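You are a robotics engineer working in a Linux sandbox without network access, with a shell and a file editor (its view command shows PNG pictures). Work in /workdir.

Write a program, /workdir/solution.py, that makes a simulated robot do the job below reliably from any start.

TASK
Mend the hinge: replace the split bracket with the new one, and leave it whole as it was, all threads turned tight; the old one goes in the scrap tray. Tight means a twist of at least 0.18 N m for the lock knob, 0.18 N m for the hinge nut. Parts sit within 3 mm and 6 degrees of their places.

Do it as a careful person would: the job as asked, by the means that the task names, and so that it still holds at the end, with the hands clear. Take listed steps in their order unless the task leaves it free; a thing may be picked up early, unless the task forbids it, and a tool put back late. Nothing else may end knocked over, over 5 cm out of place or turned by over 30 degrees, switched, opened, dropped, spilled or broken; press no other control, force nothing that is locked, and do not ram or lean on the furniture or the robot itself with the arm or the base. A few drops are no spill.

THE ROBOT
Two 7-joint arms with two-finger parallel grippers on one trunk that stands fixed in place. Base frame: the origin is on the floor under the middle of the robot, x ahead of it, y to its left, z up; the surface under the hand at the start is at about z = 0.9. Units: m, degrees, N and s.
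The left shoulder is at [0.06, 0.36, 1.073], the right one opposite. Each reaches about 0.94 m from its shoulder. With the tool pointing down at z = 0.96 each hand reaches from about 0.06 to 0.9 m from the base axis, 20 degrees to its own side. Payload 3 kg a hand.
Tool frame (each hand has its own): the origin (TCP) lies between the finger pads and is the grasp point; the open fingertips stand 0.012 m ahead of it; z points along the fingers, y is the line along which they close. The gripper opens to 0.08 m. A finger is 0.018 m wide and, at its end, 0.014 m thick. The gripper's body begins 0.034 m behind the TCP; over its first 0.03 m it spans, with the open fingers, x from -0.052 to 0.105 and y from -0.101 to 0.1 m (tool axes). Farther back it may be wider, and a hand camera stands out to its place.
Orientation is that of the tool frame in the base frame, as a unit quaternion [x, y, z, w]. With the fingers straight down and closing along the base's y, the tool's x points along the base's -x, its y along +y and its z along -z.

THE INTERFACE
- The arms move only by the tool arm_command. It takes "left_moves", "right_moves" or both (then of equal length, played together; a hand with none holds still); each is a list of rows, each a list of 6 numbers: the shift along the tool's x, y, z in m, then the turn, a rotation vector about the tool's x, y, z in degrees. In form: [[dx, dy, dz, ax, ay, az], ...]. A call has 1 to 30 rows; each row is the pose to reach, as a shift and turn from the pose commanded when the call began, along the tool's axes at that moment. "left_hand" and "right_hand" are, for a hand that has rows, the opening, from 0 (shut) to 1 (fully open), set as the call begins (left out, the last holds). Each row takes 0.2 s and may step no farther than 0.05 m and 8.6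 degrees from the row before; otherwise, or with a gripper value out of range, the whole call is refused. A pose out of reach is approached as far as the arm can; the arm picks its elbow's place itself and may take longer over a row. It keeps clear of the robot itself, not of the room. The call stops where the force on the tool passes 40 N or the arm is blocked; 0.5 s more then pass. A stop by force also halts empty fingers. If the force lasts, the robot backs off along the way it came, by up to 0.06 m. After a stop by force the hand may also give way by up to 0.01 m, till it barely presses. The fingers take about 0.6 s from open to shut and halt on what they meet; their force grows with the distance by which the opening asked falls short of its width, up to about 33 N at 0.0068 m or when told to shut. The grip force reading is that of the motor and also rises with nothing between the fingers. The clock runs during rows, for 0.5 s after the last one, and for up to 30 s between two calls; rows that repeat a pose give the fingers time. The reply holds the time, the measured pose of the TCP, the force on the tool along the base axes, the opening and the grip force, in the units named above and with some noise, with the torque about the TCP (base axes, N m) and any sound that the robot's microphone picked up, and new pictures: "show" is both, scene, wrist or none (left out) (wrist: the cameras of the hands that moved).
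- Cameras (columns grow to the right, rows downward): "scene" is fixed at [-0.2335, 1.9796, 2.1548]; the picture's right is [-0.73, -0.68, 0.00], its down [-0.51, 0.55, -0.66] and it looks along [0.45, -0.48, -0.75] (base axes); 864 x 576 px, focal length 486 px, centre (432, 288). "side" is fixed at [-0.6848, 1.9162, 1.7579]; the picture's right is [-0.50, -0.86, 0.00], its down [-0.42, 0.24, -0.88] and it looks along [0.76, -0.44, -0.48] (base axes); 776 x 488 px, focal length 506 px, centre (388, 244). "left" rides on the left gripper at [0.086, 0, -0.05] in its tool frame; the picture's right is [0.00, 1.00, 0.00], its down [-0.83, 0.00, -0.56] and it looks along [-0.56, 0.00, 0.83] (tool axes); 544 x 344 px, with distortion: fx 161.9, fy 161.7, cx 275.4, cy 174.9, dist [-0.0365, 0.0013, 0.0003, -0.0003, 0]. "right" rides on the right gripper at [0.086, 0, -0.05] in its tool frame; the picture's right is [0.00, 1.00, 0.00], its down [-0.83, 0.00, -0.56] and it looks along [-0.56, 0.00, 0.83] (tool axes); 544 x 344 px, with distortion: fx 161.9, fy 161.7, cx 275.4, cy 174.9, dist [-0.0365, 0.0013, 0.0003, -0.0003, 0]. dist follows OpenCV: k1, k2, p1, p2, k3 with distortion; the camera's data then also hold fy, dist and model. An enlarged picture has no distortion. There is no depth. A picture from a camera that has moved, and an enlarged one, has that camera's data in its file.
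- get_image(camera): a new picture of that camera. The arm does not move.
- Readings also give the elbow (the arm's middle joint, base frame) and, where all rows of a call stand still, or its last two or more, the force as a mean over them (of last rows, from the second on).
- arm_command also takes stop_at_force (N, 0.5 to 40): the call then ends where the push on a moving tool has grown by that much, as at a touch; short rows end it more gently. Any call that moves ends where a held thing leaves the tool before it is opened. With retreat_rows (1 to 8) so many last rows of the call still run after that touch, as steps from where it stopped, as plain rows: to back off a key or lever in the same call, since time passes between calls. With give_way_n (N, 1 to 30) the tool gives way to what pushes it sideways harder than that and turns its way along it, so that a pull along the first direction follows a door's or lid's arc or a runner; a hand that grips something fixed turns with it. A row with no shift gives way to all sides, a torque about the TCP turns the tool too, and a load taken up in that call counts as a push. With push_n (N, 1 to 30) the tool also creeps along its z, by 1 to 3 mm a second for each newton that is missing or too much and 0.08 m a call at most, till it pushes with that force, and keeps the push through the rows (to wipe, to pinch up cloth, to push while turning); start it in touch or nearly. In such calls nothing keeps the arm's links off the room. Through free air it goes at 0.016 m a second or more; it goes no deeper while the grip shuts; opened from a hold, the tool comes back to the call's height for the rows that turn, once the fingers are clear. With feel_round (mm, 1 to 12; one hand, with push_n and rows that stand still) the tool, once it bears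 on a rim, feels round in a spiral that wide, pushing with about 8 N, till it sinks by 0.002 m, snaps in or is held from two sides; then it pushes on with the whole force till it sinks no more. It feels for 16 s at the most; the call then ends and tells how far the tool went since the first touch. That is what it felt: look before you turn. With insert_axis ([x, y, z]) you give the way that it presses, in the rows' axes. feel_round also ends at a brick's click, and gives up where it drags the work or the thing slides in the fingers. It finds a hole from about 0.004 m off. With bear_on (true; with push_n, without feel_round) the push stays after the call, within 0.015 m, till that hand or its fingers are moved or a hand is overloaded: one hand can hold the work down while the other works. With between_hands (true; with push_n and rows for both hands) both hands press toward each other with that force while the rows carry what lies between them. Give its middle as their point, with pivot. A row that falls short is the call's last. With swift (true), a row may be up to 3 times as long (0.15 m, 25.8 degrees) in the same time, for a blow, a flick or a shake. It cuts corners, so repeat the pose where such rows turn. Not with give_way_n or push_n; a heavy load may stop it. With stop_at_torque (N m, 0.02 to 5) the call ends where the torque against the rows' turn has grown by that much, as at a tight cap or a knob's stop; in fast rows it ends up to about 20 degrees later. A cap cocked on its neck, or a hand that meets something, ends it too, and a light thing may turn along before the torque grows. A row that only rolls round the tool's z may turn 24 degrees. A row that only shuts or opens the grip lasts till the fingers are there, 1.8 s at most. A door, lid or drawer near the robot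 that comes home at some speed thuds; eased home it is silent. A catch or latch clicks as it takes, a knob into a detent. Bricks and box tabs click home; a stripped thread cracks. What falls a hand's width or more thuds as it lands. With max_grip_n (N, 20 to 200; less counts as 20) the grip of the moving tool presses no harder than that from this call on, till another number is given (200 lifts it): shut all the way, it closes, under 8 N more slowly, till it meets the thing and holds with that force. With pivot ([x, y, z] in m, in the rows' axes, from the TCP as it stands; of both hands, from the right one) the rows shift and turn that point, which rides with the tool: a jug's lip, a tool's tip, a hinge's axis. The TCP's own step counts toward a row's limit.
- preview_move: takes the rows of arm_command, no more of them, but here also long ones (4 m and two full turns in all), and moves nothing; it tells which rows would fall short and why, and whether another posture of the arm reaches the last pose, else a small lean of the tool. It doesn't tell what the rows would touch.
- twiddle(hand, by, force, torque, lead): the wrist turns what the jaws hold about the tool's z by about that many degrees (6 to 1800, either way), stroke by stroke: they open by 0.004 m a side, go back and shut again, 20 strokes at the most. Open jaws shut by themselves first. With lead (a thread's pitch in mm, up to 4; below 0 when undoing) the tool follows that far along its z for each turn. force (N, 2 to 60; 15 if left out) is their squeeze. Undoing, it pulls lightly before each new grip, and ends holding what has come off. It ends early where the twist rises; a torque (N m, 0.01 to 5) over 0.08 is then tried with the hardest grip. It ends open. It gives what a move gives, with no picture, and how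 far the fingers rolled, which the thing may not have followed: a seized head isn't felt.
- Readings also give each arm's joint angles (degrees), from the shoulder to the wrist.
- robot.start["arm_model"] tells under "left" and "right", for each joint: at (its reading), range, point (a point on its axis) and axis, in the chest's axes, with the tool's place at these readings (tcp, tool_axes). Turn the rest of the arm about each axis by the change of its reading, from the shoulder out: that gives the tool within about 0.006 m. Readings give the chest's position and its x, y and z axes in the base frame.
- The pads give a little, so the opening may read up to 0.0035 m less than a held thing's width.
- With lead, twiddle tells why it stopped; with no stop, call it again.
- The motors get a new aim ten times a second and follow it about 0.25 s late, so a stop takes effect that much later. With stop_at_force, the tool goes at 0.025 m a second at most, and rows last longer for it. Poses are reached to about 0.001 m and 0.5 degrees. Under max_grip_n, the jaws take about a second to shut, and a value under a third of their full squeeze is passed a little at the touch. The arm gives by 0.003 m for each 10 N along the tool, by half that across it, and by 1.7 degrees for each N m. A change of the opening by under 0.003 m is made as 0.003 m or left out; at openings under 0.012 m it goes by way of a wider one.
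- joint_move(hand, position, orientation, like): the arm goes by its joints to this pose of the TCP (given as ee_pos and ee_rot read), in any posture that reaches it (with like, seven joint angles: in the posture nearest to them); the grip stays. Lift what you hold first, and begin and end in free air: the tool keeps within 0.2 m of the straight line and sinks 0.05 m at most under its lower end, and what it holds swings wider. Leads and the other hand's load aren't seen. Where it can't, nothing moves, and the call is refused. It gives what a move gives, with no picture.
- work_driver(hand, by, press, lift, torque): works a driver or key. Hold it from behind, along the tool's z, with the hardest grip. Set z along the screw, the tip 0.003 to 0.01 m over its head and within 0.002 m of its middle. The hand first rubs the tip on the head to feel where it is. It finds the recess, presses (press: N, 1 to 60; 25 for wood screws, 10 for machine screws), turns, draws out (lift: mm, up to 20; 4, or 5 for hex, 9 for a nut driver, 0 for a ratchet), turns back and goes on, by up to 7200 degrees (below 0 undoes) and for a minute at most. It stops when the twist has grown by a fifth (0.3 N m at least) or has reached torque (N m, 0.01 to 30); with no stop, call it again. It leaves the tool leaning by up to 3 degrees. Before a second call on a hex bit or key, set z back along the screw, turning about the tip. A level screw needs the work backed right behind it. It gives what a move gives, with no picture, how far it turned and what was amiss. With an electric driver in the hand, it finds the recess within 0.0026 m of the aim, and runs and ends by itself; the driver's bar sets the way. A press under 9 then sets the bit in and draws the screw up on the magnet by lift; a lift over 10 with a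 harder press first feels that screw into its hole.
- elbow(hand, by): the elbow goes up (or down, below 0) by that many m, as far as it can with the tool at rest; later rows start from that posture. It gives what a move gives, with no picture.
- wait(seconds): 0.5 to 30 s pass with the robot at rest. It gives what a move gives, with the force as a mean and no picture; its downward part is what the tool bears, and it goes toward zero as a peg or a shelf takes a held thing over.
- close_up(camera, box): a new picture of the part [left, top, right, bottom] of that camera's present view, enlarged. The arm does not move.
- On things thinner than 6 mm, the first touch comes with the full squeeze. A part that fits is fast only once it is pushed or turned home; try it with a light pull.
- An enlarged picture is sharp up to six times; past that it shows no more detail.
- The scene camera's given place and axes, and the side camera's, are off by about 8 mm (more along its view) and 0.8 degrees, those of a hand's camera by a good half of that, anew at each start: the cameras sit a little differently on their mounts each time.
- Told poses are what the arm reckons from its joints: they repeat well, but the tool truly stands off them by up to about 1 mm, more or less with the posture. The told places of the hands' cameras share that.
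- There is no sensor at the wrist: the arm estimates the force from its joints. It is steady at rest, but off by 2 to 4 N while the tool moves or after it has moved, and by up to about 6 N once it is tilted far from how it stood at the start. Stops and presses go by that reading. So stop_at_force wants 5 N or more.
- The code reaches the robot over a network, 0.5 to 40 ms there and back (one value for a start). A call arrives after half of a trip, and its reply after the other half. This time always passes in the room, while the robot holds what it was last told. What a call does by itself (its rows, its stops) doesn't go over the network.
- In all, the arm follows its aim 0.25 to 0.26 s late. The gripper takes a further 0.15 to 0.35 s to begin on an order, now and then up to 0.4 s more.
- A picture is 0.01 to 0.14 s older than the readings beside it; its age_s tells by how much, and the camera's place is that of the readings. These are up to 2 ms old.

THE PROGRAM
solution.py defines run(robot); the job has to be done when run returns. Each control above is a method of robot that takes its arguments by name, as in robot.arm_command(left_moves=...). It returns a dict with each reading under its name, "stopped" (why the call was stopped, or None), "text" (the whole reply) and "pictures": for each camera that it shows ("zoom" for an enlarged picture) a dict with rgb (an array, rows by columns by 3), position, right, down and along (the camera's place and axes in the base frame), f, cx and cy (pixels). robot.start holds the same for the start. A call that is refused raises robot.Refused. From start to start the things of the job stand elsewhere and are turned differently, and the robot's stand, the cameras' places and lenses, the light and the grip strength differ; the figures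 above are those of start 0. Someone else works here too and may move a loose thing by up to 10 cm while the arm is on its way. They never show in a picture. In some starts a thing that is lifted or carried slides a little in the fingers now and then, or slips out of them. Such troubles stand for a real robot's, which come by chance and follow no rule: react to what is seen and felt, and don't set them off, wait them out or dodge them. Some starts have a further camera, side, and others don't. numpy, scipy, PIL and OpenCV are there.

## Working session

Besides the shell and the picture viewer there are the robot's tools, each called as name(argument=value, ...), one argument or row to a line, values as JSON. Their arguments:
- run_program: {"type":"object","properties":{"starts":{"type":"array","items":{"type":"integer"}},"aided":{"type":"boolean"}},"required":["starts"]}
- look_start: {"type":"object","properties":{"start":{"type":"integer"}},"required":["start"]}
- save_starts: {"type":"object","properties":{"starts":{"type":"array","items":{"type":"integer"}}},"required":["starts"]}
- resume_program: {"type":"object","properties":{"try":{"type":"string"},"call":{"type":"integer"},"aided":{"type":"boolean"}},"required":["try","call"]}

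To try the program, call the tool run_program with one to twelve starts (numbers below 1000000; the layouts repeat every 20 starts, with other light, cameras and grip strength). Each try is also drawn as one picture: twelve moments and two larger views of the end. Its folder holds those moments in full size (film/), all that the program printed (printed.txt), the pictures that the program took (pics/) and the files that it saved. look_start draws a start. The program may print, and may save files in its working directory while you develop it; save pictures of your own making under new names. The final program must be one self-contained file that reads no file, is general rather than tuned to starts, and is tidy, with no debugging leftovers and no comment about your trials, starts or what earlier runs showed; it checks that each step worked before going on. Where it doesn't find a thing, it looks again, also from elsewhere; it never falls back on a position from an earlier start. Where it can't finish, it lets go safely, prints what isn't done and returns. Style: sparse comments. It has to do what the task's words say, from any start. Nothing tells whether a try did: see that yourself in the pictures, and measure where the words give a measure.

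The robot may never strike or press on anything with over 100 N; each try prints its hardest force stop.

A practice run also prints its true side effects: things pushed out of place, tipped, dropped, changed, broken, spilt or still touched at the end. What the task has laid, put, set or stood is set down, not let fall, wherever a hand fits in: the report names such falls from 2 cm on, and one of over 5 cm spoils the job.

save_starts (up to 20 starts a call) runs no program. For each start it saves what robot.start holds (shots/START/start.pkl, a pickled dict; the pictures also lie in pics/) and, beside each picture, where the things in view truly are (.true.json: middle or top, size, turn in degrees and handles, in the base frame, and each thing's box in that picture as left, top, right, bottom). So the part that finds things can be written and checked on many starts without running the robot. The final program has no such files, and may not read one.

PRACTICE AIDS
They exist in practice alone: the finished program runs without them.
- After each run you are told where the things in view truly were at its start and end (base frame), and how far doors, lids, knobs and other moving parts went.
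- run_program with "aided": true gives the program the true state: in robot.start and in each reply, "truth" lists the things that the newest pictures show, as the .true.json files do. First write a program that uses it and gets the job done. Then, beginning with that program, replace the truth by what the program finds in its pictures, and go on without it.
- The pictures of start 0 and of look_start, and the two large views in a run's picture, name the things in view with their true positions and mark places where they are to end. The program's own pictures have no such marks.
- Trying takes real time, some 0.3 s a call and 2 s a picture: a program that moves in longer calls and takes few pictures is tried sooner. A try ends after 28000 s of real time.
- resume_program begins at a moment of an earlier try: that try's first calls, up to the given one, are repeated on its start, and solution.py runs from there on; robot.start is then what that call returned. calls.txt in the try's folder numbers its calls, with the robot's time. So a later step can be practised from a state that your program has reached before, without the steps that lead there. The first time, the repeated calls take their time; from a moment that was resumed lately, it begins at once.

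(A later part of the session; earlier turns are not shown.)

View /workdir/v/a.png

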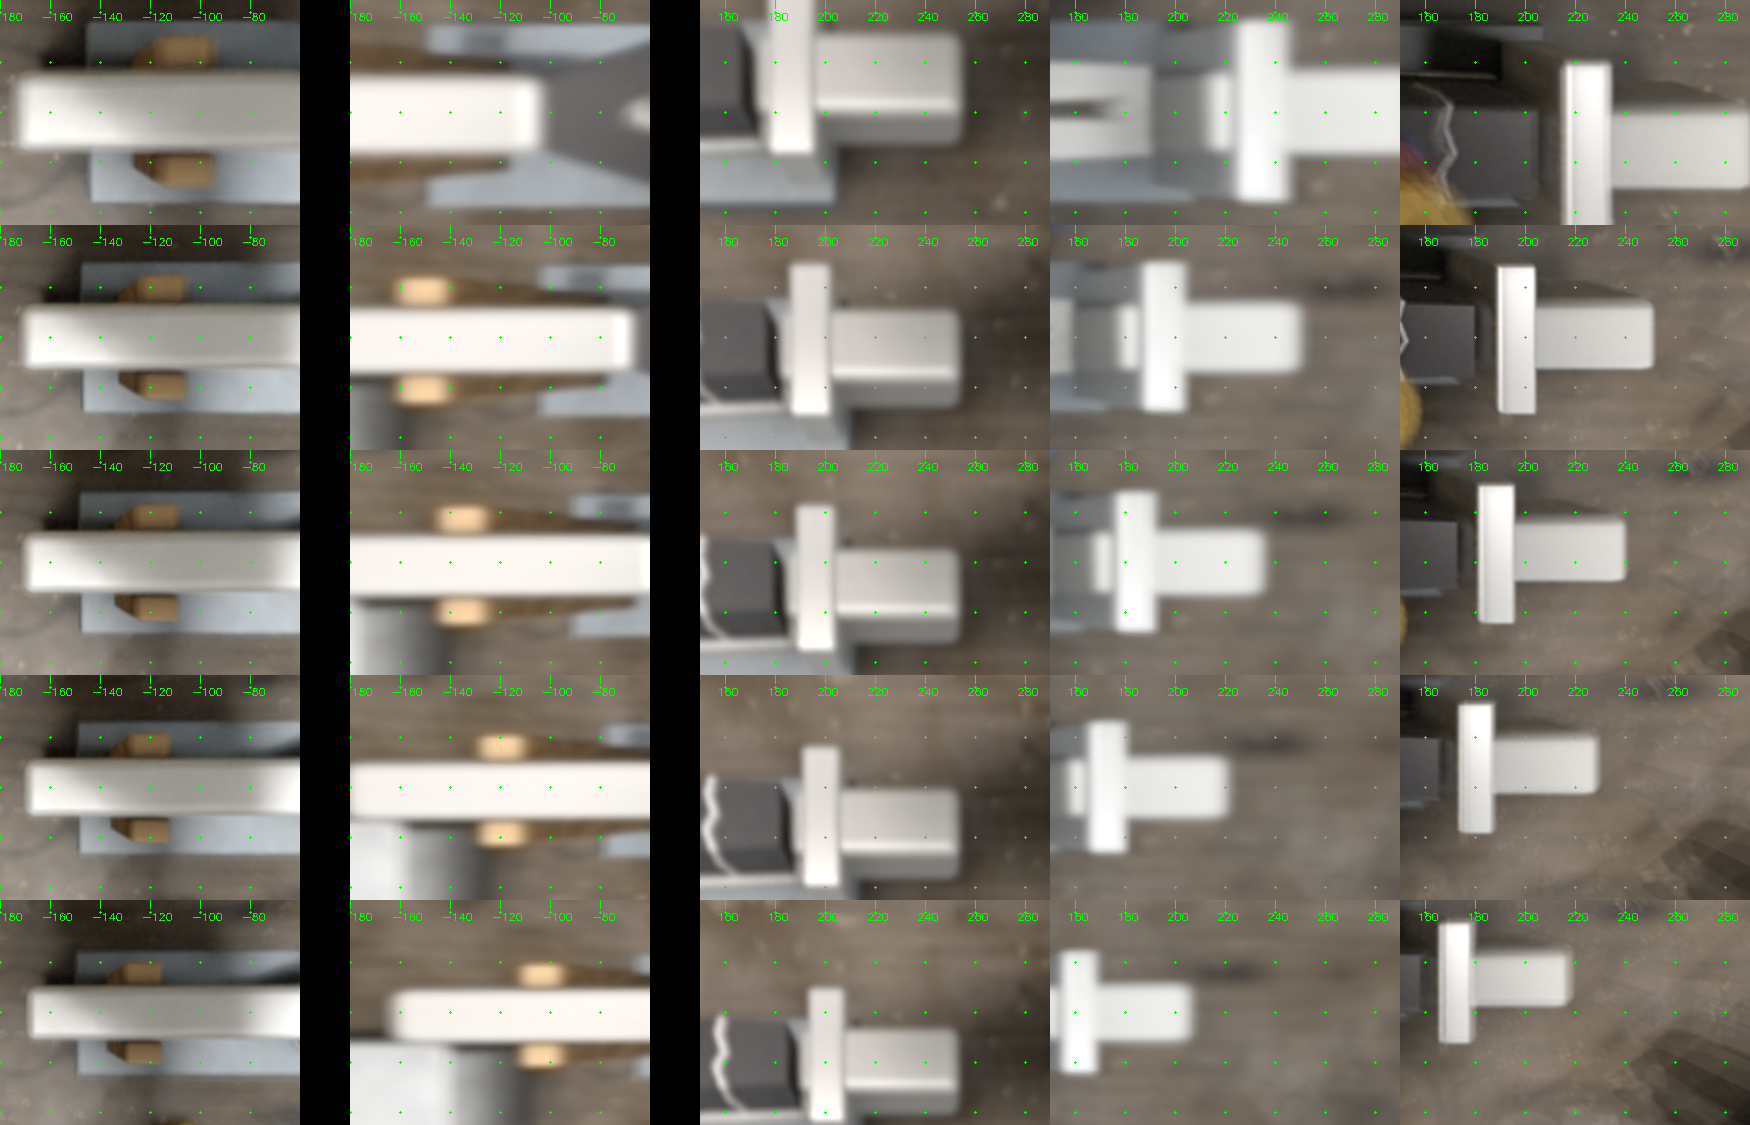

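```bash
cd /workdir && ls && cat vis.py
```

```text
aided1.py
all.txt
bird0.py
body.py
cal.py
dd.py
ds.py
ev.py
ih.pkl
ih.py
lib0.py
mont.py
mounts.pkl
pics
runs
shots
solution.py
start0
t.py
t1.txt
t2.txt
tune.py
v
vis.py
w1.py
w2.py
import numpy as np, cv2
from scipy.spatial.transform import Rotation as Rot
from scipy.optimize import least_squares
def Rz(d): return Rot.from_euler('z', d, degrees=True).as_matrix()
def Ry(d): return Rot.from_euler('y', d, degrees=True).as_matrix()
def wrap(a): return (a + 180) % 360 - 180
CAM_P = np.array([0.086, 0, -0.05])
CAM_R = np.array([[0, 1, 0], [-0.8269, 0, -0.5623], [-0.5623, 0, 0.8269]]).T
def sample(img, uv):
    uv = uv.astype('f4')
    return cv2.remap(img, uv[..., 0], uv[..., 1], cv2.INTER_LINEAR)
class View:
    def __init__(s, pic, mount=np.zeros(6)):
        s.pic = pic
        s.rgb = pic['rgb'].astype('f4')
        s.p0 = np.array(pic['position']); s.R0 = Rot.from_matrix(np.array([pic['right'], pic['down'], pic['along']]).T).as_matrix()
        s.set(mount)
    def set(s, m):
        s.p = s.p0 + s.R0 @ m[:3]; s.R = s.R0 @ Rot.from_rotvec(m[3:]).as_matrix()
    def project(s, P):
        c = s.pic; q = (P - s.p) @ s.R
        z = np.maximum(q[..., 2], 1e-3); x, y = q[..., 0]/z, q[..., 1]/z
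        if 'dist' in c:
            k1, k2, p1, p2, _ = c['dist']; r = np.minimum(x*x + y*y, 9); g = 1 + k1*r + k2*r*r
            x, y = x*g + 2*p1*x*y + p2*(r + 2*x*x), y*g + p1*(r + 2*y*y) + 2*p2*x*y
        return np.stack([c['f']*x + c['cx'], c.get('fy', c['f'])*y + c['cy']], -1)
    def shows(s, uv):
        h, w = s.rgb.shape[:2]
        return (uv > 1).all(-1) & (uv < [w - 2, h - 2]).all(-1)
    def soft(s, px):
        return cv2.GaussianBlur(s.rgb, (0, 0), 0.4*px) if px > 1.3 else s.rgb
    def tool(s):
        R = s.R0 @ CAM_R.T
        return s.p0 - R @ CAM_P, R
    def plan(s, pos, th, xr, yr, res):
        x, y = np.meshgrid(np.arange(xr[0], xr[1], res), np.arange(yr[0], yr[1], res))
        return sample(s.rgb, s.project(pos + np.stack([x, y, 0*x], -1) @ Rz(th).T))

def edge_field(img, sigma):
    g = cv2.GaussianBlur(img, (0, 0), sigma)
    gx, gy = cv2.Sobel(g, -1, 1, 0)/8, cv2.Sobel(g, -1, 0, 1)/8
    xx, yy, xy = (gx*gx).sum(2), (gy*gy).sum(2), (gx*gy).sum(2)
    floor = (1.0 + 0.012*g.mean(2))*1.3/sigma
    norm = cv2.GaussianBlur(xx + yy, (0, 0), 2*sigma) + floor**2
    return np.dstack([xx - yy, 2*xy])/norm[..., None]

def circle(r, x=0.0, a=0, b=360):
    t = np.radians(np.linspace(a, b, 73))
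    return np.c_[x + r*np.cos(t), r*np.sin(t)]

def edge(line, z, bevel=0.0, weight=1.0, side=1):
    """Points along an anticlockwise outline (mm) at the top (side 1) or foot (side -1) of a wall."""
    line = np.array(line, float)
    d = np.r_[0, np.cumsum(np.linalg.norm(np.diff(line, axis=0), axis=1))]
    at = lambda u: np.c_[np.interp(u, d, line[:, 0]), np.interp(u, d, line[:, 1])]
    n = int(d[-1]); u = (np.arange(n) + 0.5)*d[-1]/n
    t = at(u + 0.4) - at(u - 0.4); t /= np.linalg.norm(t, axis=1, keepdims=True)
    return np.c_[at(u)/1000, np.full(n, z/1000), t, np.tile([0, weight, side, bevel/1000], (n, 1))]

def turned(pose): return Rz(pose[3]) @ Ry(pose[4])

def visible(E, pose, eye):
    """The points of the bevelled edges that show as contours from eye, and their weights."""
    u = (eye - pose[:3]) @ turned(pose) - E[:, :3]; u /= np.linalg.norm(u, axis=1, keepdims=True)
    N = np.cross(E[:, 3:6], [0, 0, 1]); facing = (u*N).sum(1); side, bevel = E[:, 7], E[:, 8]
    inner = (side > 0) & (facing > 0.1)
    inset = np.where(inner, 0.5, side*facing + u[:, 2] < 0)
    P = E[:, :3] - N*(bevel*inset)[:, None] - np.outer(side*bevel*(1 - inset), [0, 0, 1])
    return P, E[:, 6]*np.where(side < 0, facing > 0.1, np.where(inner & (bevel > 0), INNER, 1))
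INNER = 0.25
def probe(v, E, pose, reach):
    if not hasattr(v, 'field'): v.field = edge_field(v.rgb, 1.2)
    P, w = visible(E, pose, v.p); R = turned(pose)
    uv = v.project(pose[:3] + P @ R.T); t = v.project(pose[:3] + (P + 1e-4*E[:, 3:6]) @ R.T) - uv
    n = np.c_[t[:, 1], -t[:, 0]]/np.maximum(np.linalg.norm(t, axis=1, keepdims=True), 1e-9)
    d = np.arange(-reach, reach + 0.01, 0.5)
    f = sample(v.field, uv[:, None] + d[:, None]*n[:, None])
    return P, uv, n, d, f[..., 0]*(n[:, :1]**2 - n[:, 1:]**2) + f[..., 1]*2*n[:, :1]*n[:, 1:], w*v.shows(uv)

def score(v, E, pose):
    *_, e, w = probe(v, E, pose, 1)
    return (np.clip(e.max(1), 0, 1)*w).sum()/max(w.sum(), 0.3*E[:, 6].sum())

STEP = np.array([0.001, 0.001, 0.001, 1, 1])
def refine(views, E, pose, slack, widths=(3, 2.5, 2, 1.5, 1.2, 1, 1, 1)):
    """Draws the model onto the edges; slack: how far x, y, z, turn and pitch may be off (mm, degrees)."""
    start = np.array(pose, float); pose = start.copy()
    free = np.flatnonzero(slack); prior = np.diag(1/np.array(slack, float)[free]**2)
    for width in widths:
        H, b = prior.copy(), -prior @ ((pose - start)/STEP)[free]
        for v in views:
            P, uv, n, d, e, w = probe(v, E, pose, 2.5*width)
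            k = np.maximum(e, 0)**2*np.exp(-0.5*(d/width)**2)
            mass = k.sum(1); off = 1.4*(k*d).sum(1)/(mass + 1e-6); w = 0.2*w*mass/(mass + 2)
            J = np.array([((v.project(q[:3] + P @ turned(q).T) - uv)*n).sum(1)*10 for q in pose + 0.1*np.diag(STEP)[free]]).T
            H += J.T @ (J*w[:, None]); b += J.T @ (w*off)
        pose[free] += STEP[free]*np.linalg.solve(H, b)
    return pose, np.mean([score(v, E, pose) for v in views])

def search(v, E, pose, reach, turns, res, keep=2, tint=None):
    """Best matches of the top face's edges in its own plane, within reach of pose and among the given turns."""
    S = E[E[:, 7] > 0]; R = Rz(pose[3]) @ Ry(pose[4])
    mid = (S[:, :3].max(0) + S[:, :3].min(0))/2; mid[2] = np.median(S[:, 2])
    c = pose[:3] + R @ mid
    spots = [np.rint(((S[:, :3] - mid) @ Rz(a).T)[:, :2]/res).astype(int) for a in turns]
    r = np.abs(spots).max((0, 1)) + 2; m = int(reach/res)
    x, y = np.meshgrid(*[np.arange(-n - m, n + m + 1)*res for n in r])
    uv = v.project(c + np.dstack([x, y, 0*x]) @ R.T)
    img = sample(v.soft(res*v.pic['f']/np.linalg.norm(c - v.p)), uv)
    inside = cv2.erode(v.shows(uv).astype('u1'), np.ones((5, 5)))
    if tint: inside = inside*(0.4 + 0.6*cv2.dilate(tint(*np.moveaxis(cv2.blur(img, (3, 3)), 2, 0)).astype('f4'), np.ones((7, 7))))
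    F = cv2.GaussianBlur(edge_field(img, 1.0)*inside[..., None], (0, 0), 0.8)
    best = np.full((2*m + 1, 2*m + 1), -9, 'f4'); turn = np.zeros_like(best)
    for a, p in zip(turns, spots):
        t = S[:, 3:6] @ Rz(a).T; T = np.zeros((2*r[1] + 1, 2*r[0] + 1, 2), 'f4')
        np.add.at(T, (p[:, 1] + r[1], p[:, 0] + r[0]), np.c_[t[:, 1]**2 - t[:, 0]**2, -2*t[:, 0]*t[:, 1]]*S[:, 6:7]/S[:, 6].sum())
        sc = cv2.matchTemplate(F, T, cv2.TM_CCORR)
        turn[sc > best] = a; best = np.maximum(best, sc)
    out = []
    for _ in range(keep):
        i, j = np.unravel_index(best.argmax(), best.shape); a = turn[i, j]
        out.append((np.r_[c + R @ (np.array([j - m, i - m, 0])*res - Rz(a) @ mid), pose[3] + a, pose[4]], best[i, j]))
        cv2.circle(best, (int(j), int(i)), max(4, m//8), -9, -1)
    return out


def calibrate(views, spots):
    """spots[i]: where the two nuts' tops seem to be in view i."""
    obs = [v.project(np.array(p)) for v, p in zip(views, spots)]
    mean = np.mean(spots, 0); d = mean[1] - mean[0]
    def miss(x):
        P = x[6:9] + np.outer([0, 0.058], [np.cos(x[9]), np.sin(x[9]), 0]); r = []
        for v, uv in zip(views, obs):
            v.set(x[:6]); r.append(((v.project(P) - uv)*((P - v.p) @ v.R[:, 2])[:, None]/v.pic['f']).ravel()/0.0003)
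        return np.r_[np.concatenate(r), x[:3]/0.005, x[3:6]/0.008, (x[8] - mean[0, 2])/ZS]
    sol = least_squares(miss, np.r_[np.zeros(6), mean[0], np.arctan2(d[1], d[0])], loss='soft_l1', x_scale=0.001)
    r = miss(sol.x)
    return sol.x, r[:-7].reshape(len(views), -1)*0.3
ZS = 0.001

def hull(*lines):
    h = cv2.convexHull(np.vstack(lines).astype('f4'))[:, 0]
    return np.vstack([h, h[:1]])

def slab(x0, x1, half, r):
    return hull(*[circle(r) + [x, y] for x in (x0 + r, x1 - r) for y in (r - half, half - r)])

def star(r):
    t = np.linspace(0, 2*np.pi, 121)
    return (r - 2.3*np.cos(5*t))[:, None]*np.c_[np.cos(t), np.sin(t)]

def holes(z, bevel, *hs): return [edge(circle(r, x)[::-1], z, bevel, 3) for x, r in hs]
def walls(line, foot, top, bevel): return [edge(line, top, bevel), edge(line, foot, bevel, 1, -1)]
def bracket(r=24, a=19, b=14.5, L=178): return np.vstack([circle(r, 0, 46, 314), [[18, -a], [L, -b], [L, b], [18, a]]])
def head(r=23, a=11.2): return np.vstack([[[-41, -a]], circle(r, 0, -108, 108), [[-41, a]]])
MK = dict(
    nut=lambda r=12.8, f=6., h=3.3: [*walls(circle(r), f, 16, 0), *holes(16, 0, (0, h))],
    knob=lambda r=19.8, f=9.6, c=2.: [*walls(star(r), f, 23, c)],
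    cheek=lambda a=23., b=15., c=.4, h=4.2, g=3.2: [*walls(hull(circle(a), circle(b, 116)), 0, 8, c), *holes(8, c, (0, h), (58, g), (116, g))],
    spacer=lambda L=43., w=13., r=5., c=1., h=3.5, hc=1.: [*walls(slab(-L, L, w, r), 0, 22, c), *holes(22, hc, (-29, h), (29, h))],
    handle=lambda r=22.5, a=11.2, c=.6, w=11., tc=3., e=-170., n=-40., h=4.5: [*walls(head(r, a), 3, 17, c), edge(slab(e, n, w, 3), 20, tc), edge([[n, w], [e, w], [e, -w], [n, -w]], 0, tc, 1, -1), *holes(17, c, (0, h))],
    ring=lambda r=21.9, c=.5, h=4.5: [*walls(circle(r), 0, 8, c), *holes(8, c, (0, h))],
    old=lambda r=23.8, a=18.7, b=14., L=177.2, c=.7: [*walls(bracket(r, a, b, L), 0, 28, c), *holes(28, c, (0, 4.5), (58, 3.5), (116, 3.5))],
    new=lambda r=23.8, a=18.7, b=14., L=177.2, c=.7, h=4.5, g=3.7, p=136.8, q=160.: [*walls(bracket(r, a, b, L), 0, 28, c), *holes(28, c, (0, h), (58, g), (116, g)), *[edge([[x, -14], [x, 14]], 28, 0, 2) for x in (p, q)]],
    tray=lambda: [edge(slab(-123.5, 123.5, 48.5, 8), 30)])
EDGES = {k: np.vstack(f()) for k, f in MK.items()}
EDGES['nutA'] = EDGES['nutB'] = NUT = EDGES['nut']

def draw(v, E, pose, gamma=0.6):
    im = (255*(v.rgb/255)**gamma).astype('u1')[..., ::-1].copy()
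    _, uv, n, d, e, w = probe(v, E, pose, 1)
    for p, q, ww in zip(uv, e.max(1), w):
        if ww > 0: cv2.circle(im, tuple(np.rint(p).astype(int).tolist()), 1, (0, 255, 0) if q > 0.4 else (0, 0, 255), -1)
    return im

TINT = dict(cheek=lambda r, g, b: (r > 1.45*g) & (g < 1.35*b + 5), spacer=lambda r, g, b: b > 1.35*r,
            knob=lambda r, g, b: (g > 1.5*b) & (g > 0.68*r), nut=lambda r, g, b: (g > 1.35*b) & (g > 0.55*r) & (r > g))
def tinted(v, k, pose):
    k = k.rstrip('AB')
    if k not in TINT: return 1.0
    E = EDGES[k]; E = E[(E[:, 7] > 0) & (E[:, 6] == 1)]
    uv = v.project(pose[:3] + (E[:, :3] - 0.003*np.cross(E[:, 3:6], [0, 0, 1])) @ turned(pose).T)
    return (TINT[k](*sample(v.soft(3), uv[None])[0].T) & v.shows(uv)).mean()
SYM = dict(nut=0, ring=0, knob=72, spacer=180, tray=180)
def wide(v, k, c, reach, keep=10):
    E = EDGES[k]; size = np.ptp(E[:, 0]); res = 0.001 if size < 0.1 else 0.0016
    sym = SYM.get(k.rstrip('AB'), 360)
    turns = np.arange(0, sym, np.degrees(4*res/size)) if sym else [0]
    mid = (E[:, 0].max() + E[:, 0].min())/2
    out = []
    for p, s in search(v, E, np.r_[c - [mid, 0, 0], 0, 0], reach, turns, res, keep, TINT.get(k.rstrip('AB'))):
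        p, q = refine([v], E, p, (4, 4, 0, 4*bool(sym), 0), (2, 1.5, 1, 1))
        out.append((p, s, q, tinted(v, k, p)))
    return out

def spot_hinge(v):
    """Rough pose of the knob's stud, from the red cheek with its three yellow fasteners."""
    res = 0.002; g = np.arange(-0.6, 0.6, res); x, y = np.meshgrid(g + 0.6, g)
    uv = v.project(np.dstack([x, y, 0*x + 0.985]))
    rgb = np.moveaxis(sample(v.soft(2), uv)*v.shows(uv)[..., None], 2, 0)
    red = TINT['cheek'](*rgb) & (rgb[0] > 25); gold = TINT['nut'](*rgb) & (rgb[0] > 35) & (rgb[0] > 1.8*rgb[2]) & ~red
    n, label = cv2.connectedComponents(cv2.morphologyEx((red | gold).astype('u1'), cv2.MORPH_CLOSE, np.ones((3, 3))))
    found = []
    for i in np.flatnonzero(np.bincount(label.ravel()) > 700)[1:]:
        m = label == i; P = np.c_[x[m], y[m]]; c = P.mean(0); axis = np.linalg.svd(P - c, full_matrices=False)[2][0]
        s = (P - c) @ axis; lo, hi = np.percentile(s, [1, 99])
        fit = min(red[m].mean(), gold[m].mean()) - 5*abs(hi - lo - 0.16)
        if (s[gold[m]] > (lo + hi)/2 + 0.03).sum() > (s[gold[m]] < (lo + hi)/2 - 0.03).sum(): axis, lo, hi = -axis, -hi, -lo
        found.append((fit, np.r_[c + axis*((lo + hi)/2 - 0.054), 0.9, np.degrees(np.arctan2(axis[1], axis[0])), 0]))
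    return found
```

```bash
cd /workdir && cat aided1.py
```

```text
import time, pickle
import numpy as np, cv2
from scipy.spatial.transform import Rotation as Rot

DOWN = np.diag([-1.0, 1.0, -1.0])
def Rz(d): return Rot.from_euler('z', d, degrees=True).as_matrix()
def Ry(d): return Rot.from_euler('y', d, degrees=True).as_matrix()
def Rx(d): return Rot.from_euler('x', d, degrees=True).as_matrix()
def wrap(a): return (a + 180) % 360 - 180
T0 = time.time()
LOG = open('log.txt', 'w', buffering=1)
def log(*a): print('%4.0f' % (time.time()-T0), *a, file=LOG)
DATA = open('data.pkl', 'wb')
CAM_P = np.array([0.086, 0, -0.05]); CAM_R = np.array([[0, 1, 0], [-0.8266, 0, -0.5628], [-0.5628, 0, 0.8266]]).T
np.set_printoptions(precision=4, suppress=True)

class Arm:
    def __init__(s, robot, name):
        s.r, s.n = robot, name
        s.side = 1 if name == 'left' else -1
        s.sh = np.array([0.06, 0.36*s.side])
        s.yaw = 0
        s.read(robot.start); s.sync()
    def read(s, o):
        s.last = o
        s.p = np.array(o[s.n+'_ee_pos'], float); s.R = Rot.from_quat(o[s.n+'_ee_rot']).as_matrix()
        s.w = o[s.n+'_grip_width']
        return o
    def sync(s):
        s.ap, s.aR = s.p.copy(), s.R.copy()
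        s.yaw += wrap(np.degrees(np.arctan2(-s.R[1,0], -s.R[0,0])) - s.yaw)
    def brief(s, tag):
        o = s.last; n = s.n
        extra = [l for l in o['text'].split('\n') if not l.startswith(('left_', 'right_', 'chest', 'time_s', 'left joints', 'right joints'))]
        log(n[0], tag, 't', o['time_s'], 'p', o[n+'_ee_pos'], 'yaw %.1f' % s.yaw, 'F', o[n+'_force'], 'M', o[n+'_moment'][2], 'w', s.w, o[n+'_grip_force'], 'j', [o[n+'_joint angles'][i] for i in (0,3,6)], extra or '')
    def cmd(s, rows, **kw):
        if 'hand' in kw: kw[s.n+'_hand'] = kw.pop('hand')/0.08
        j7 = s.last[s.n+'_joint angles'][6]
        o = s.read(s.r.arm_command(**{s.n+'_moves': [list(map(float, r)) for r in rows]}, **kw))
        if o['stopped'] or 'out of reach' in o['text']:
            s.yaw += s.side*(o[s.n+'_joint angles'][6]-j7)
            s.sync(); s.brief('STOP'); return False
        r = np.array(rows[-1], float)
        s.ap = s.ap + s.aR @ r[:3]; s.aR = s.aR @ Rot.from_rotvec(r[3:], degrees=True).as_matrix()
        s.yaw -= r[5]; s.yaw += wrap(np.degrees(np.arctan2(-s.aR[1,0], -s.aR[0,0])) - s.yaw)
        return True
    def az(s, p): return np.degrees(np.arctan2(p[1]-s.sh[1], p[0]-s.sh[0]))
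    def mid(s, p): return s.az(p) - 45*s.side
    def branch(s, p, yaw): return s.mid(p) + wrap(yaw - s.mid(p))
    def go(s, p=None, yaw=None, tilt=np.eye(3), step=0.045, hold=1, fine=False, **kw):
        p = s.ap if p is None else np.array(p, float); yaw = s.yaw if yaw is None else yaw
        k = max(1, int(np.ceil(abs(yaw-s.yaw)/150)))
        p0, y0 = s.ap.copy(), s.yaw
        for j in range(1, k+1):
            pj = p0 + (p-p0)*j/k; R = Rz(y0+(yaw-y0)*j/k) @ tilt @ DOWN
            d = s.aR.T @ (pj - s.ap); w = Rot.from_matrix(s.aR.T @ R).as_rotvec(degrees=True)
            n = max(1, int(np.ceil(max(np.linalg.norm(d)/step, np.linalg.norm(w)/(18 if np.linalg.norm(w[:2]) < 3 else 8)))))
            n = min(n, 28)
            rows = [np.r_[d, w]*(i+1)/n for i in range(n)]
            if j == k: rows += [rows[-1]]*hold
            if not s.cmd(rows, **dict(kw, **({'swift': True} if np.linalg.norm(w)/n > 8.3 else {}))): return False
        if fine:
            for _ in range(2):
                if np.linalg.norm(s.p-p) < 0.0004 and np.degrees(Rot.from_matrix(s.R.T@R).magnitude()) < 0.25: break
                if _ == 0: s.cmd([[0]*6]); 
                s.sync()
                d = s.aR.T @ (p - s.ap); w = Rot.from_matrix(s.aR.T @ R).as_rotvec(degrees=True)
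                s.cmd([np.r_[d, w]]*2)
        return True
    def grip(s, w, **kw): return s.cmd([[0]*6], hand=w, **kw)
    def stroke(s, p, by, w, **kw):
        d = s.aR.T @ (p - s.ap); n = int(np.ceil(abs(by)/24 - 1e-6))
        return s.cmd([[0]*6] + [[*(d*(i+1)/n), 0, 0, by*(i+1)/n] for i in range(n)], hand=w, **kw)
    def snap(s, tag, pts=None):
        if pts is None:
            o = s.r.get_image(camera=s.n); pic = o['pictures'][s.n]
        else:
            q = (np.array(pts) - (s.p + s.R @ CAM_P)) @ (s.R @ CAM_R)
            q = q[q[:, 2] > 0.01]
            xy = q[:, :2]/q[:, 2:]; r = np.minimum((xy**2).sum(1, keepdims=True), 5)
            uv = xy*(1-0.0365*r+0.0013*r*r)*161.9 + [275.4, 174.9]
            lo = np.clip(uv.min(0)-8, 0, [500, 300]); hi = np.clip(uv.max(0)+8, lo+40, [544, 344])
            o = s.r.close_up(camera=s.n, box=[int(v) for v in (*lo, *hi)]); pic = o['pictures']['zoom']
        tr = o['truth']
        d = dict(pic); d['rgb'] = cv2.imencode('.png', pic['rgb'])[1]
        pickle.dump(dict(tag=tag, arm=s.n, pic=d, truth=tr, p=s.p, R=s.R, w=s.w, t=s.last['time_s']), DATA); DATA.flush()
        return tr

# name: truth name, origin offset along yaw, s range, half width, height, seat z, seat s, grasp s, tcp above bottom, opening
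P = dict(
 nutB=('hinge nut', 0, (-.013,.013), .013, .016, .978, .116, 0, .018, .035),
 nutA=('hinge nut', 0, (-.013,.013), .013, .016, .978, .058, 0, .018, .035),
 knob=('lock knob', -.0015, (-.022,.022), .022, .023, .978, 0, 0, .023, .050),
 cheek=('hinge cheek', .054, (-.023,.131), .023, .008, .970, 0, .048, .013, .052),
 spacer=('spacer block', 0, (-.043,.043), .013, .022, .948, .087, 0, .018, .038),
 handle=('handle arm', -.0735, (-.17,.023), .023, .020, .953, 0, -.075, .014, .034),
 ring=('friction ring', 0, (-.022,.022), .022, .008, .948, 0, 0, .013, .054),
 old=('split bracket', .077, (-.024,.178), .024, .028, .920, 0, .07, .0335, .05),
 new=('bracket', .077, (-.024,.178), .024, .028, .920, 0, .07, .0335, .05))

def box(k, pos, th, m=0.006):
    _, _, (a, b), hw, h = P[k][:5]
    return np.array([pos + Rz(th) @ [x, y, z] for x in (a-m, b+m) for y in (-hw-m, hw+m) for z in (0, h)])

class Job:
    def __init__(s, robot):
        s.r = robot; s.L = Arm(robot, 'left'); s.R = Arm(robot, 'right'); s.cur = None
        tr = robot.start['truth']
        sp = [t for t in tr if t['name'] == 'spacer block'][0]['centre']
        s.K = np.array([sp[0], sp[1]-0.087, 0])
        s.pose = {k: s.seat(k) for k in P}
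        s.pose['new'] = s.pick_truth('new', tr, None)
    def seat(s, k): return s.K + [0, P[k][6], P[k][5]], 90.0
    def pick_truth(s, k, tr, near):
        c = [t for t in tr if t['name'] == P[k][0]]
        if not c: return None
        if near is not None: c.sort(key=lambda t: np.linalg.norm(np.array(t['centre'])-near))
        t = c[0]; a = np.radians(t['yaw'])
        log('   truth', k, t['centre'], t['yaw'], t['tilt'], t['foot_top_z'])
        return np.array(t['centre']) + [P[k][1]*np.cos(a), P[k][1]*np.sin(a), -P[k][4]/2], wrap(t['yaw']+180)
    def use(s, A):
        B = s.R if A is s.L else s.L
        if s.cur is not A:
            B.go([B.p[0], B.p[1], max(B.p[2], 1.1)], hold=0)
            q = np.array([0.36, 0.52*B.side, 1.2]); B.go(q, B.mid(q)+30*B.side, hold=0)
        s.cur = A
    def travel(s, A, p, yaw, z=1.05, **kw):
        z = max(z, p[2])
        if A.ap[2] < z - 0.002: A.go([A.ap[0], A.ap[1], z], hold=0)
        if p[2] < z - 0.002: A.go([p[0], p[1], z], yaw, hold=0)
        return A.go(p, yaw, **kw)
    def calib(s, A):
        s.use(A)
        c = s.K + [0, 0.058, 0.994]
        pts = [c + [x, y, 0] for x in (-.03, .03) for y in (-.085, .08)]
        m = round(A.mid(c)/90)*90
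        for dy, d, h, tl in ((0, .04, .09, 0), (0, .0, .13, 0), (0, .12, .06, -20), (90, .05, .08, 0), (-90, .05, .08, 0), (-90, -.0, .11, 0)):
            yaw = dy if True else 0
            yaw = {0: 0, 90: -90*A.side, -90: -180*A.side}[dy]
            Rm = Rz(yaw) @ Ry(tl) @ DOWN
            p = c + Rz(yaw) @ [-d, 0, h+0.05] - Rm @ CAM_P
            A.go(p, yaw, tilt=Ry(tl), hold=2); A.brief('calib'); A.snap('calib', pts)
    def grasp_pose(s, A, k, yaw=None):
        pos, th = s.pose[k]
        g = pos + Rz(th) @ [P[k][7], 0, P[k][8]]
        if yaw is None: yaw = A.branch(g, th if A is s.R else th+180)
        return g, yaw
    def look(s, A, k, yaw):
        for _ in range(4):
            pos, th = s.pose[k]
            g, y = s.grasp_pose(A, k, yaw(th) if yaw else None)
            s.travel(A, [g[0], g[1], 1.06], y, hold=2)
            tr = A.snap('look ' + k, box(k, pos, th, 0.05))
            t = s.pick_truth(k, tr, pos)
            if t is None or np.linalg.norm(t[0][:2]-pos[:2]) > 0.02:
                t = s.pick_truth(k, A.snap('wide ' + k), pos)
            if t is None: raise RuntimeError('lost ' + k)
            if np.linalg.norm(t[0]-pos) > 0.004: log('MOVED', k, pos, t[0]); s.pose[k] = t; continue
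            if pos[2] < 0.91: s.pose[k] = pos, th = t
            g, y = s.grasp_pose(A, k, yaw(th) if yaw else None)
            A.go([g[0], g[1], pos[2]+P[k][4]+0.025], y, hand=P[k][9], fine=True)
            t = s.pick_truth(k, A.snap('pre ' + k, box(k, pos, th)), pos)
            if t is not None and np.linalg.norm(t[0]-pos) < 0.004: return g, y
            log('MOVED late', k)
            if t is not None: s.pose[k] = t
        raise RuntimeError('restless ' + k)
    def inhand(s, A, k, tag):
        d, dth = s.held
        pos = A.p + Rz(A.yaw) @ d; th = A.yaw + dth
        t = s.pick_truth(k, A.snap(tag + ' ' + k, box(k, pos, th)), pos)
        if t is None: log('NOT SEEN in hand', k, A.w); return
        e = Rz(-A.yaw) @ (t[0]-pos)
        log('   in hand', k, tag, e, wrap(t[1]-th), A.w)
        if np.linalg.norm(e) > 0.02: raise RuntimeError('dropped ' + k)
        if np.linalg.norm(e) > 0.0018: s.held = Rz(-A.yaw) @ (t[0]-A.p), wrap(t[1]-A.yaw)
    def pick(s, A, k, yaw=None):
        s.use(A)
        g, y = s.look(A, k, yaw)
        A.go(g, y, stop_at_force=8); A.brief('at ' + k)
        A.grip(0); A.brief('grip ' + k)
        pos, th = s.pose[k]
        s.held = Rz(-y) @ (pos - A.p), wrap(th - y)
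        s.inhand(A, k, 'grip')
        top = 0.99 + P[k][8]
        if pos[2] > 0.91: A.go([g[0], g[1], top], stop_at_force=15)
        else: A.go([g[0], g[1], g[2]+0.03])
        A.brief('lifted ' + k); s.inhand(A, k, 'lift')
    def tool_for(s, A, pos, th):
        d, dth = s.held
        y = A.branch(pos, th - dth)
        return pos - Rz(y) @ d, y
    def put(s, A, k, pos, th, over, release=True):
        g, y = s.tool_for(A, pos, th)
        s.travel(A, g + [0, 0, over], y, z=1.008+P[k][8], fine=True); A.brief('over ' + k)
        s.inhand(A, k, 'over')
        g, y = s.tool_for(A, pos, th)
        A.go(g + [0, 0, over], y, fine=True)
        A.go(g - [0, 0, 0.0015], y, stop_at_force=7); A.brief('down ' + k); log('   short by', A.p[2]-g[2])
        if A.p[2]-g[2] > 0.003:
            s.inhand(A, k, 'stuck'); raise RuntimeError('stuck ' + k)
        if not release: return
        A.grip(P[k][9]); A.brief('open ' + k)
        s.pose[k] = pos, th
        A.go([g[0], g[1], max(g[2]+0.02, pos[2]+P[k][4]+0.025)], hold=2); A.sync()
        s.pick_truth(k, A.snap('after ' + k, box(k, pos, th)), pos)
    def studs(s, A, tag):
        pts = [s.K + [x, y, z] for x in (-.03, .03) for y in (-.03, .145) for z in (.94, .99)]
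        y = -90*A.side
        s.travel(A, s.K + [0, 0.058-0.04*A.side, 1.06], y, hold=2); A.snap('studs ' + tag, pts)
        A.snap('wide studs ' + tag)
    def ends(s, A, k, c):
        m = A.mid(c)
        if k == 'knob': m = 18 + round((m-18)/36)*36
        return m - 144, m + 144
    def unscrew(s, A, k):
        s.use(A)
        lo, hi = s.ends(A, k, s.pose[k][0])
        g, y = s.look(A, k, lambda th: lo)
        A.go(g, y, stop_at_force=8); A.brief('at ' + k)
        adv = (0.00125 if k == 'knob' else 0.001)*0.8
        for i in range(12):
            z0 = A.p[2]
            pull = 0.002 if (i+1)*adv > 0.0048 else 0
            A.stroke(g + [0, 0, (i+1)*adv + pull], -288, 0); A.brief('undo %d rise %.4f' % (i, A.p[2]-z0))
            if pull and A.p[2]-z0 > adv + 0.0008:
                z1 = A.p[2]; A.go(A.ap + [0, 0, 0.003], hold=0); A.brief('pull')
                if A.p[2]-z1 > 0.002: break
            A.stroke(g + [0, 0, (i+1)*adv], 288, P[k][9])
        s.held = np.array([0, 0, -P[k][8]]), 0
        A.go([g[0], g[1], 1.008+P[k][8]]); 
        t = s.pick_truth(k, A.snap('lift ' + k, box(k, A.p - [0, 0, P[k][8]], 0)), A.p)
        s.held = s.held[0], wrap(t[1]-A.yaw)
    def screw(s, A, k):
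        def yaw(th): return A.branch(s.pose[k][0], 0 if k != 'knob' else wrap(10*th)/10)
        s.pick(A, k, yaw)
        c, _ = s.seat(k)
        m = A.mid(c); hi = m + 144
        s.put(A, k, c + [0, 0, 0.006], hi + s.held[1], 0.008, release=False)
        adv = (0.00125 if k == 'knob' else 0.001)*0.8
        g = A.ap.copy(); z = A.p[2]; turned = 0
        for i in range(12):
            y0 = A.yaw; z0 = A.p[2]
            z -= adv
            kw = dict(stop_at_torque=0.35) if (i+1)*adv > 0.0048 else {}
            ok = A.stroke(np.r_[g[:2] if i == 0 else c[:2], z - (0.001 if i == 0 else 0)], 288, 0, **kw); A.brief('on %d sink %.4f' % (i, z0-A.p[2]))
            if i == 0:
                z1 = A.p[2]; A.go(np.r_[A.ap[:2], z+0.002], hold=0); A.brief('pull test %.4f' % (A.p[2]-z1))
            if not ok:
                M = [A.last[A.n+'_moment'][2]]
                for j in range(4):
                    A.cmd([[0,0,0,0,0,3]]); M.append(A.last[A.n+'_moment'][2])
                A.grip(P[k][9]); b = A.last[A.n+'_moment'][2]
                log('   twist', M, b)
                if np.median(M[-3:]) - b > 0.22: break
                z += adv*(1-(y0-A.yaw)/288)
            A.stroke(np.r_[c[:2], z], -(hi-A.yaw), P[k][9])
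        A.go(np.r_[c[:2], 1.04], hold=2); A.sync()
        s.pick_truth(k, A.snap('after ' + k, box(k, c, 0)), c)
    def park(s, A, k, x, y, th):
        if th is None: th = s.held[1]
        s.put(A, k, s.K + [x, y, 0.9], th, 0.012)
    def run(s):
        L, R = s.L, s.R
        s.calib(R); s.calib(L)
        for y in (0.25, 0.45):
            L.go(s.K + [-0.05, y, 1.15], 0, hold=2); L.snap('survey')
        s.unscrew(L, 'nutB'); s.park(L, 'nutB', -0.085, 0.12, None)
        s.unscrew(L, 'nutA'); s.park(L, 'nutA', -0.085, 0.06, None)
        s.unscrew(R, 'knob'); s.park(R, 'knob', -0.085, -0.085, None)
        s.studs(R, 'cheek')
        s.pick(L, 'cheek'); s.park(L, 'cheek', -0.145, -0.01, 90)
        s.studs(L, 'spacer')
        s.pick(L, 'spacer'); s.park(L, 'spacer', 0.095, 0.17, 0)
        s.pick(R, 'handle'); s.park(R, 'handle', -0.15, -0.07, 90)
        s.studs(R, 'ring')
        s.pick(R, 'ring'); s.park(R, 'ring', -0.085, -0.165, 0)
        s.studs(R, 'old')
        R.go(s.K + [-0.1, -0.35, 1.13], 0, hold=2); tr = R.snap('tray'); R.snap('tray', [s.K + [-0.065+x, -0.35+y, 0.93] for x in (-.07, .07) for y in (-.15, .15)])
        t = [t for t in tr if t['name'] == 'hinge scrap'][0]; log(t)
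        s.pick(R, 'old'); s.put(R, 'old', np.array(t['top']) - [0, 0.077, 0], 90, 0.035)
        s.studs(R, 'bare')
        A = L if s.pose['new'][0][1] > s.K[1] + 0.1 else R
        s.pick(A, 'new'); s.put(A, 'new', *s.seat('new'), 0.07)
        s.pick(L, 'spacer'); s.put(L, 'spacer', *s.seat('spacer'), 0.042)
        s.pick(R, 'ring', lambda th: R.branch(s.pose['ring'][0], 0)); s.put(R, 'ring', *s.seat('ring'), 0.042)
        s.pick(R, 'handle'); s.put(R, 'handle', *s.seat('handle'), 0.037)
        s.pick(L, 'cheek'); s.put(L, 'cheek', *s.seat('cheek'), 0.02)
        s.use(R); s.screw(R, 'knob'); s.use(L); s.screw(L, 'nutA'); s.screw(L, 'nutB')
        s.studs(L, 'end')
def run(robot):
    Job(robot).run()
```

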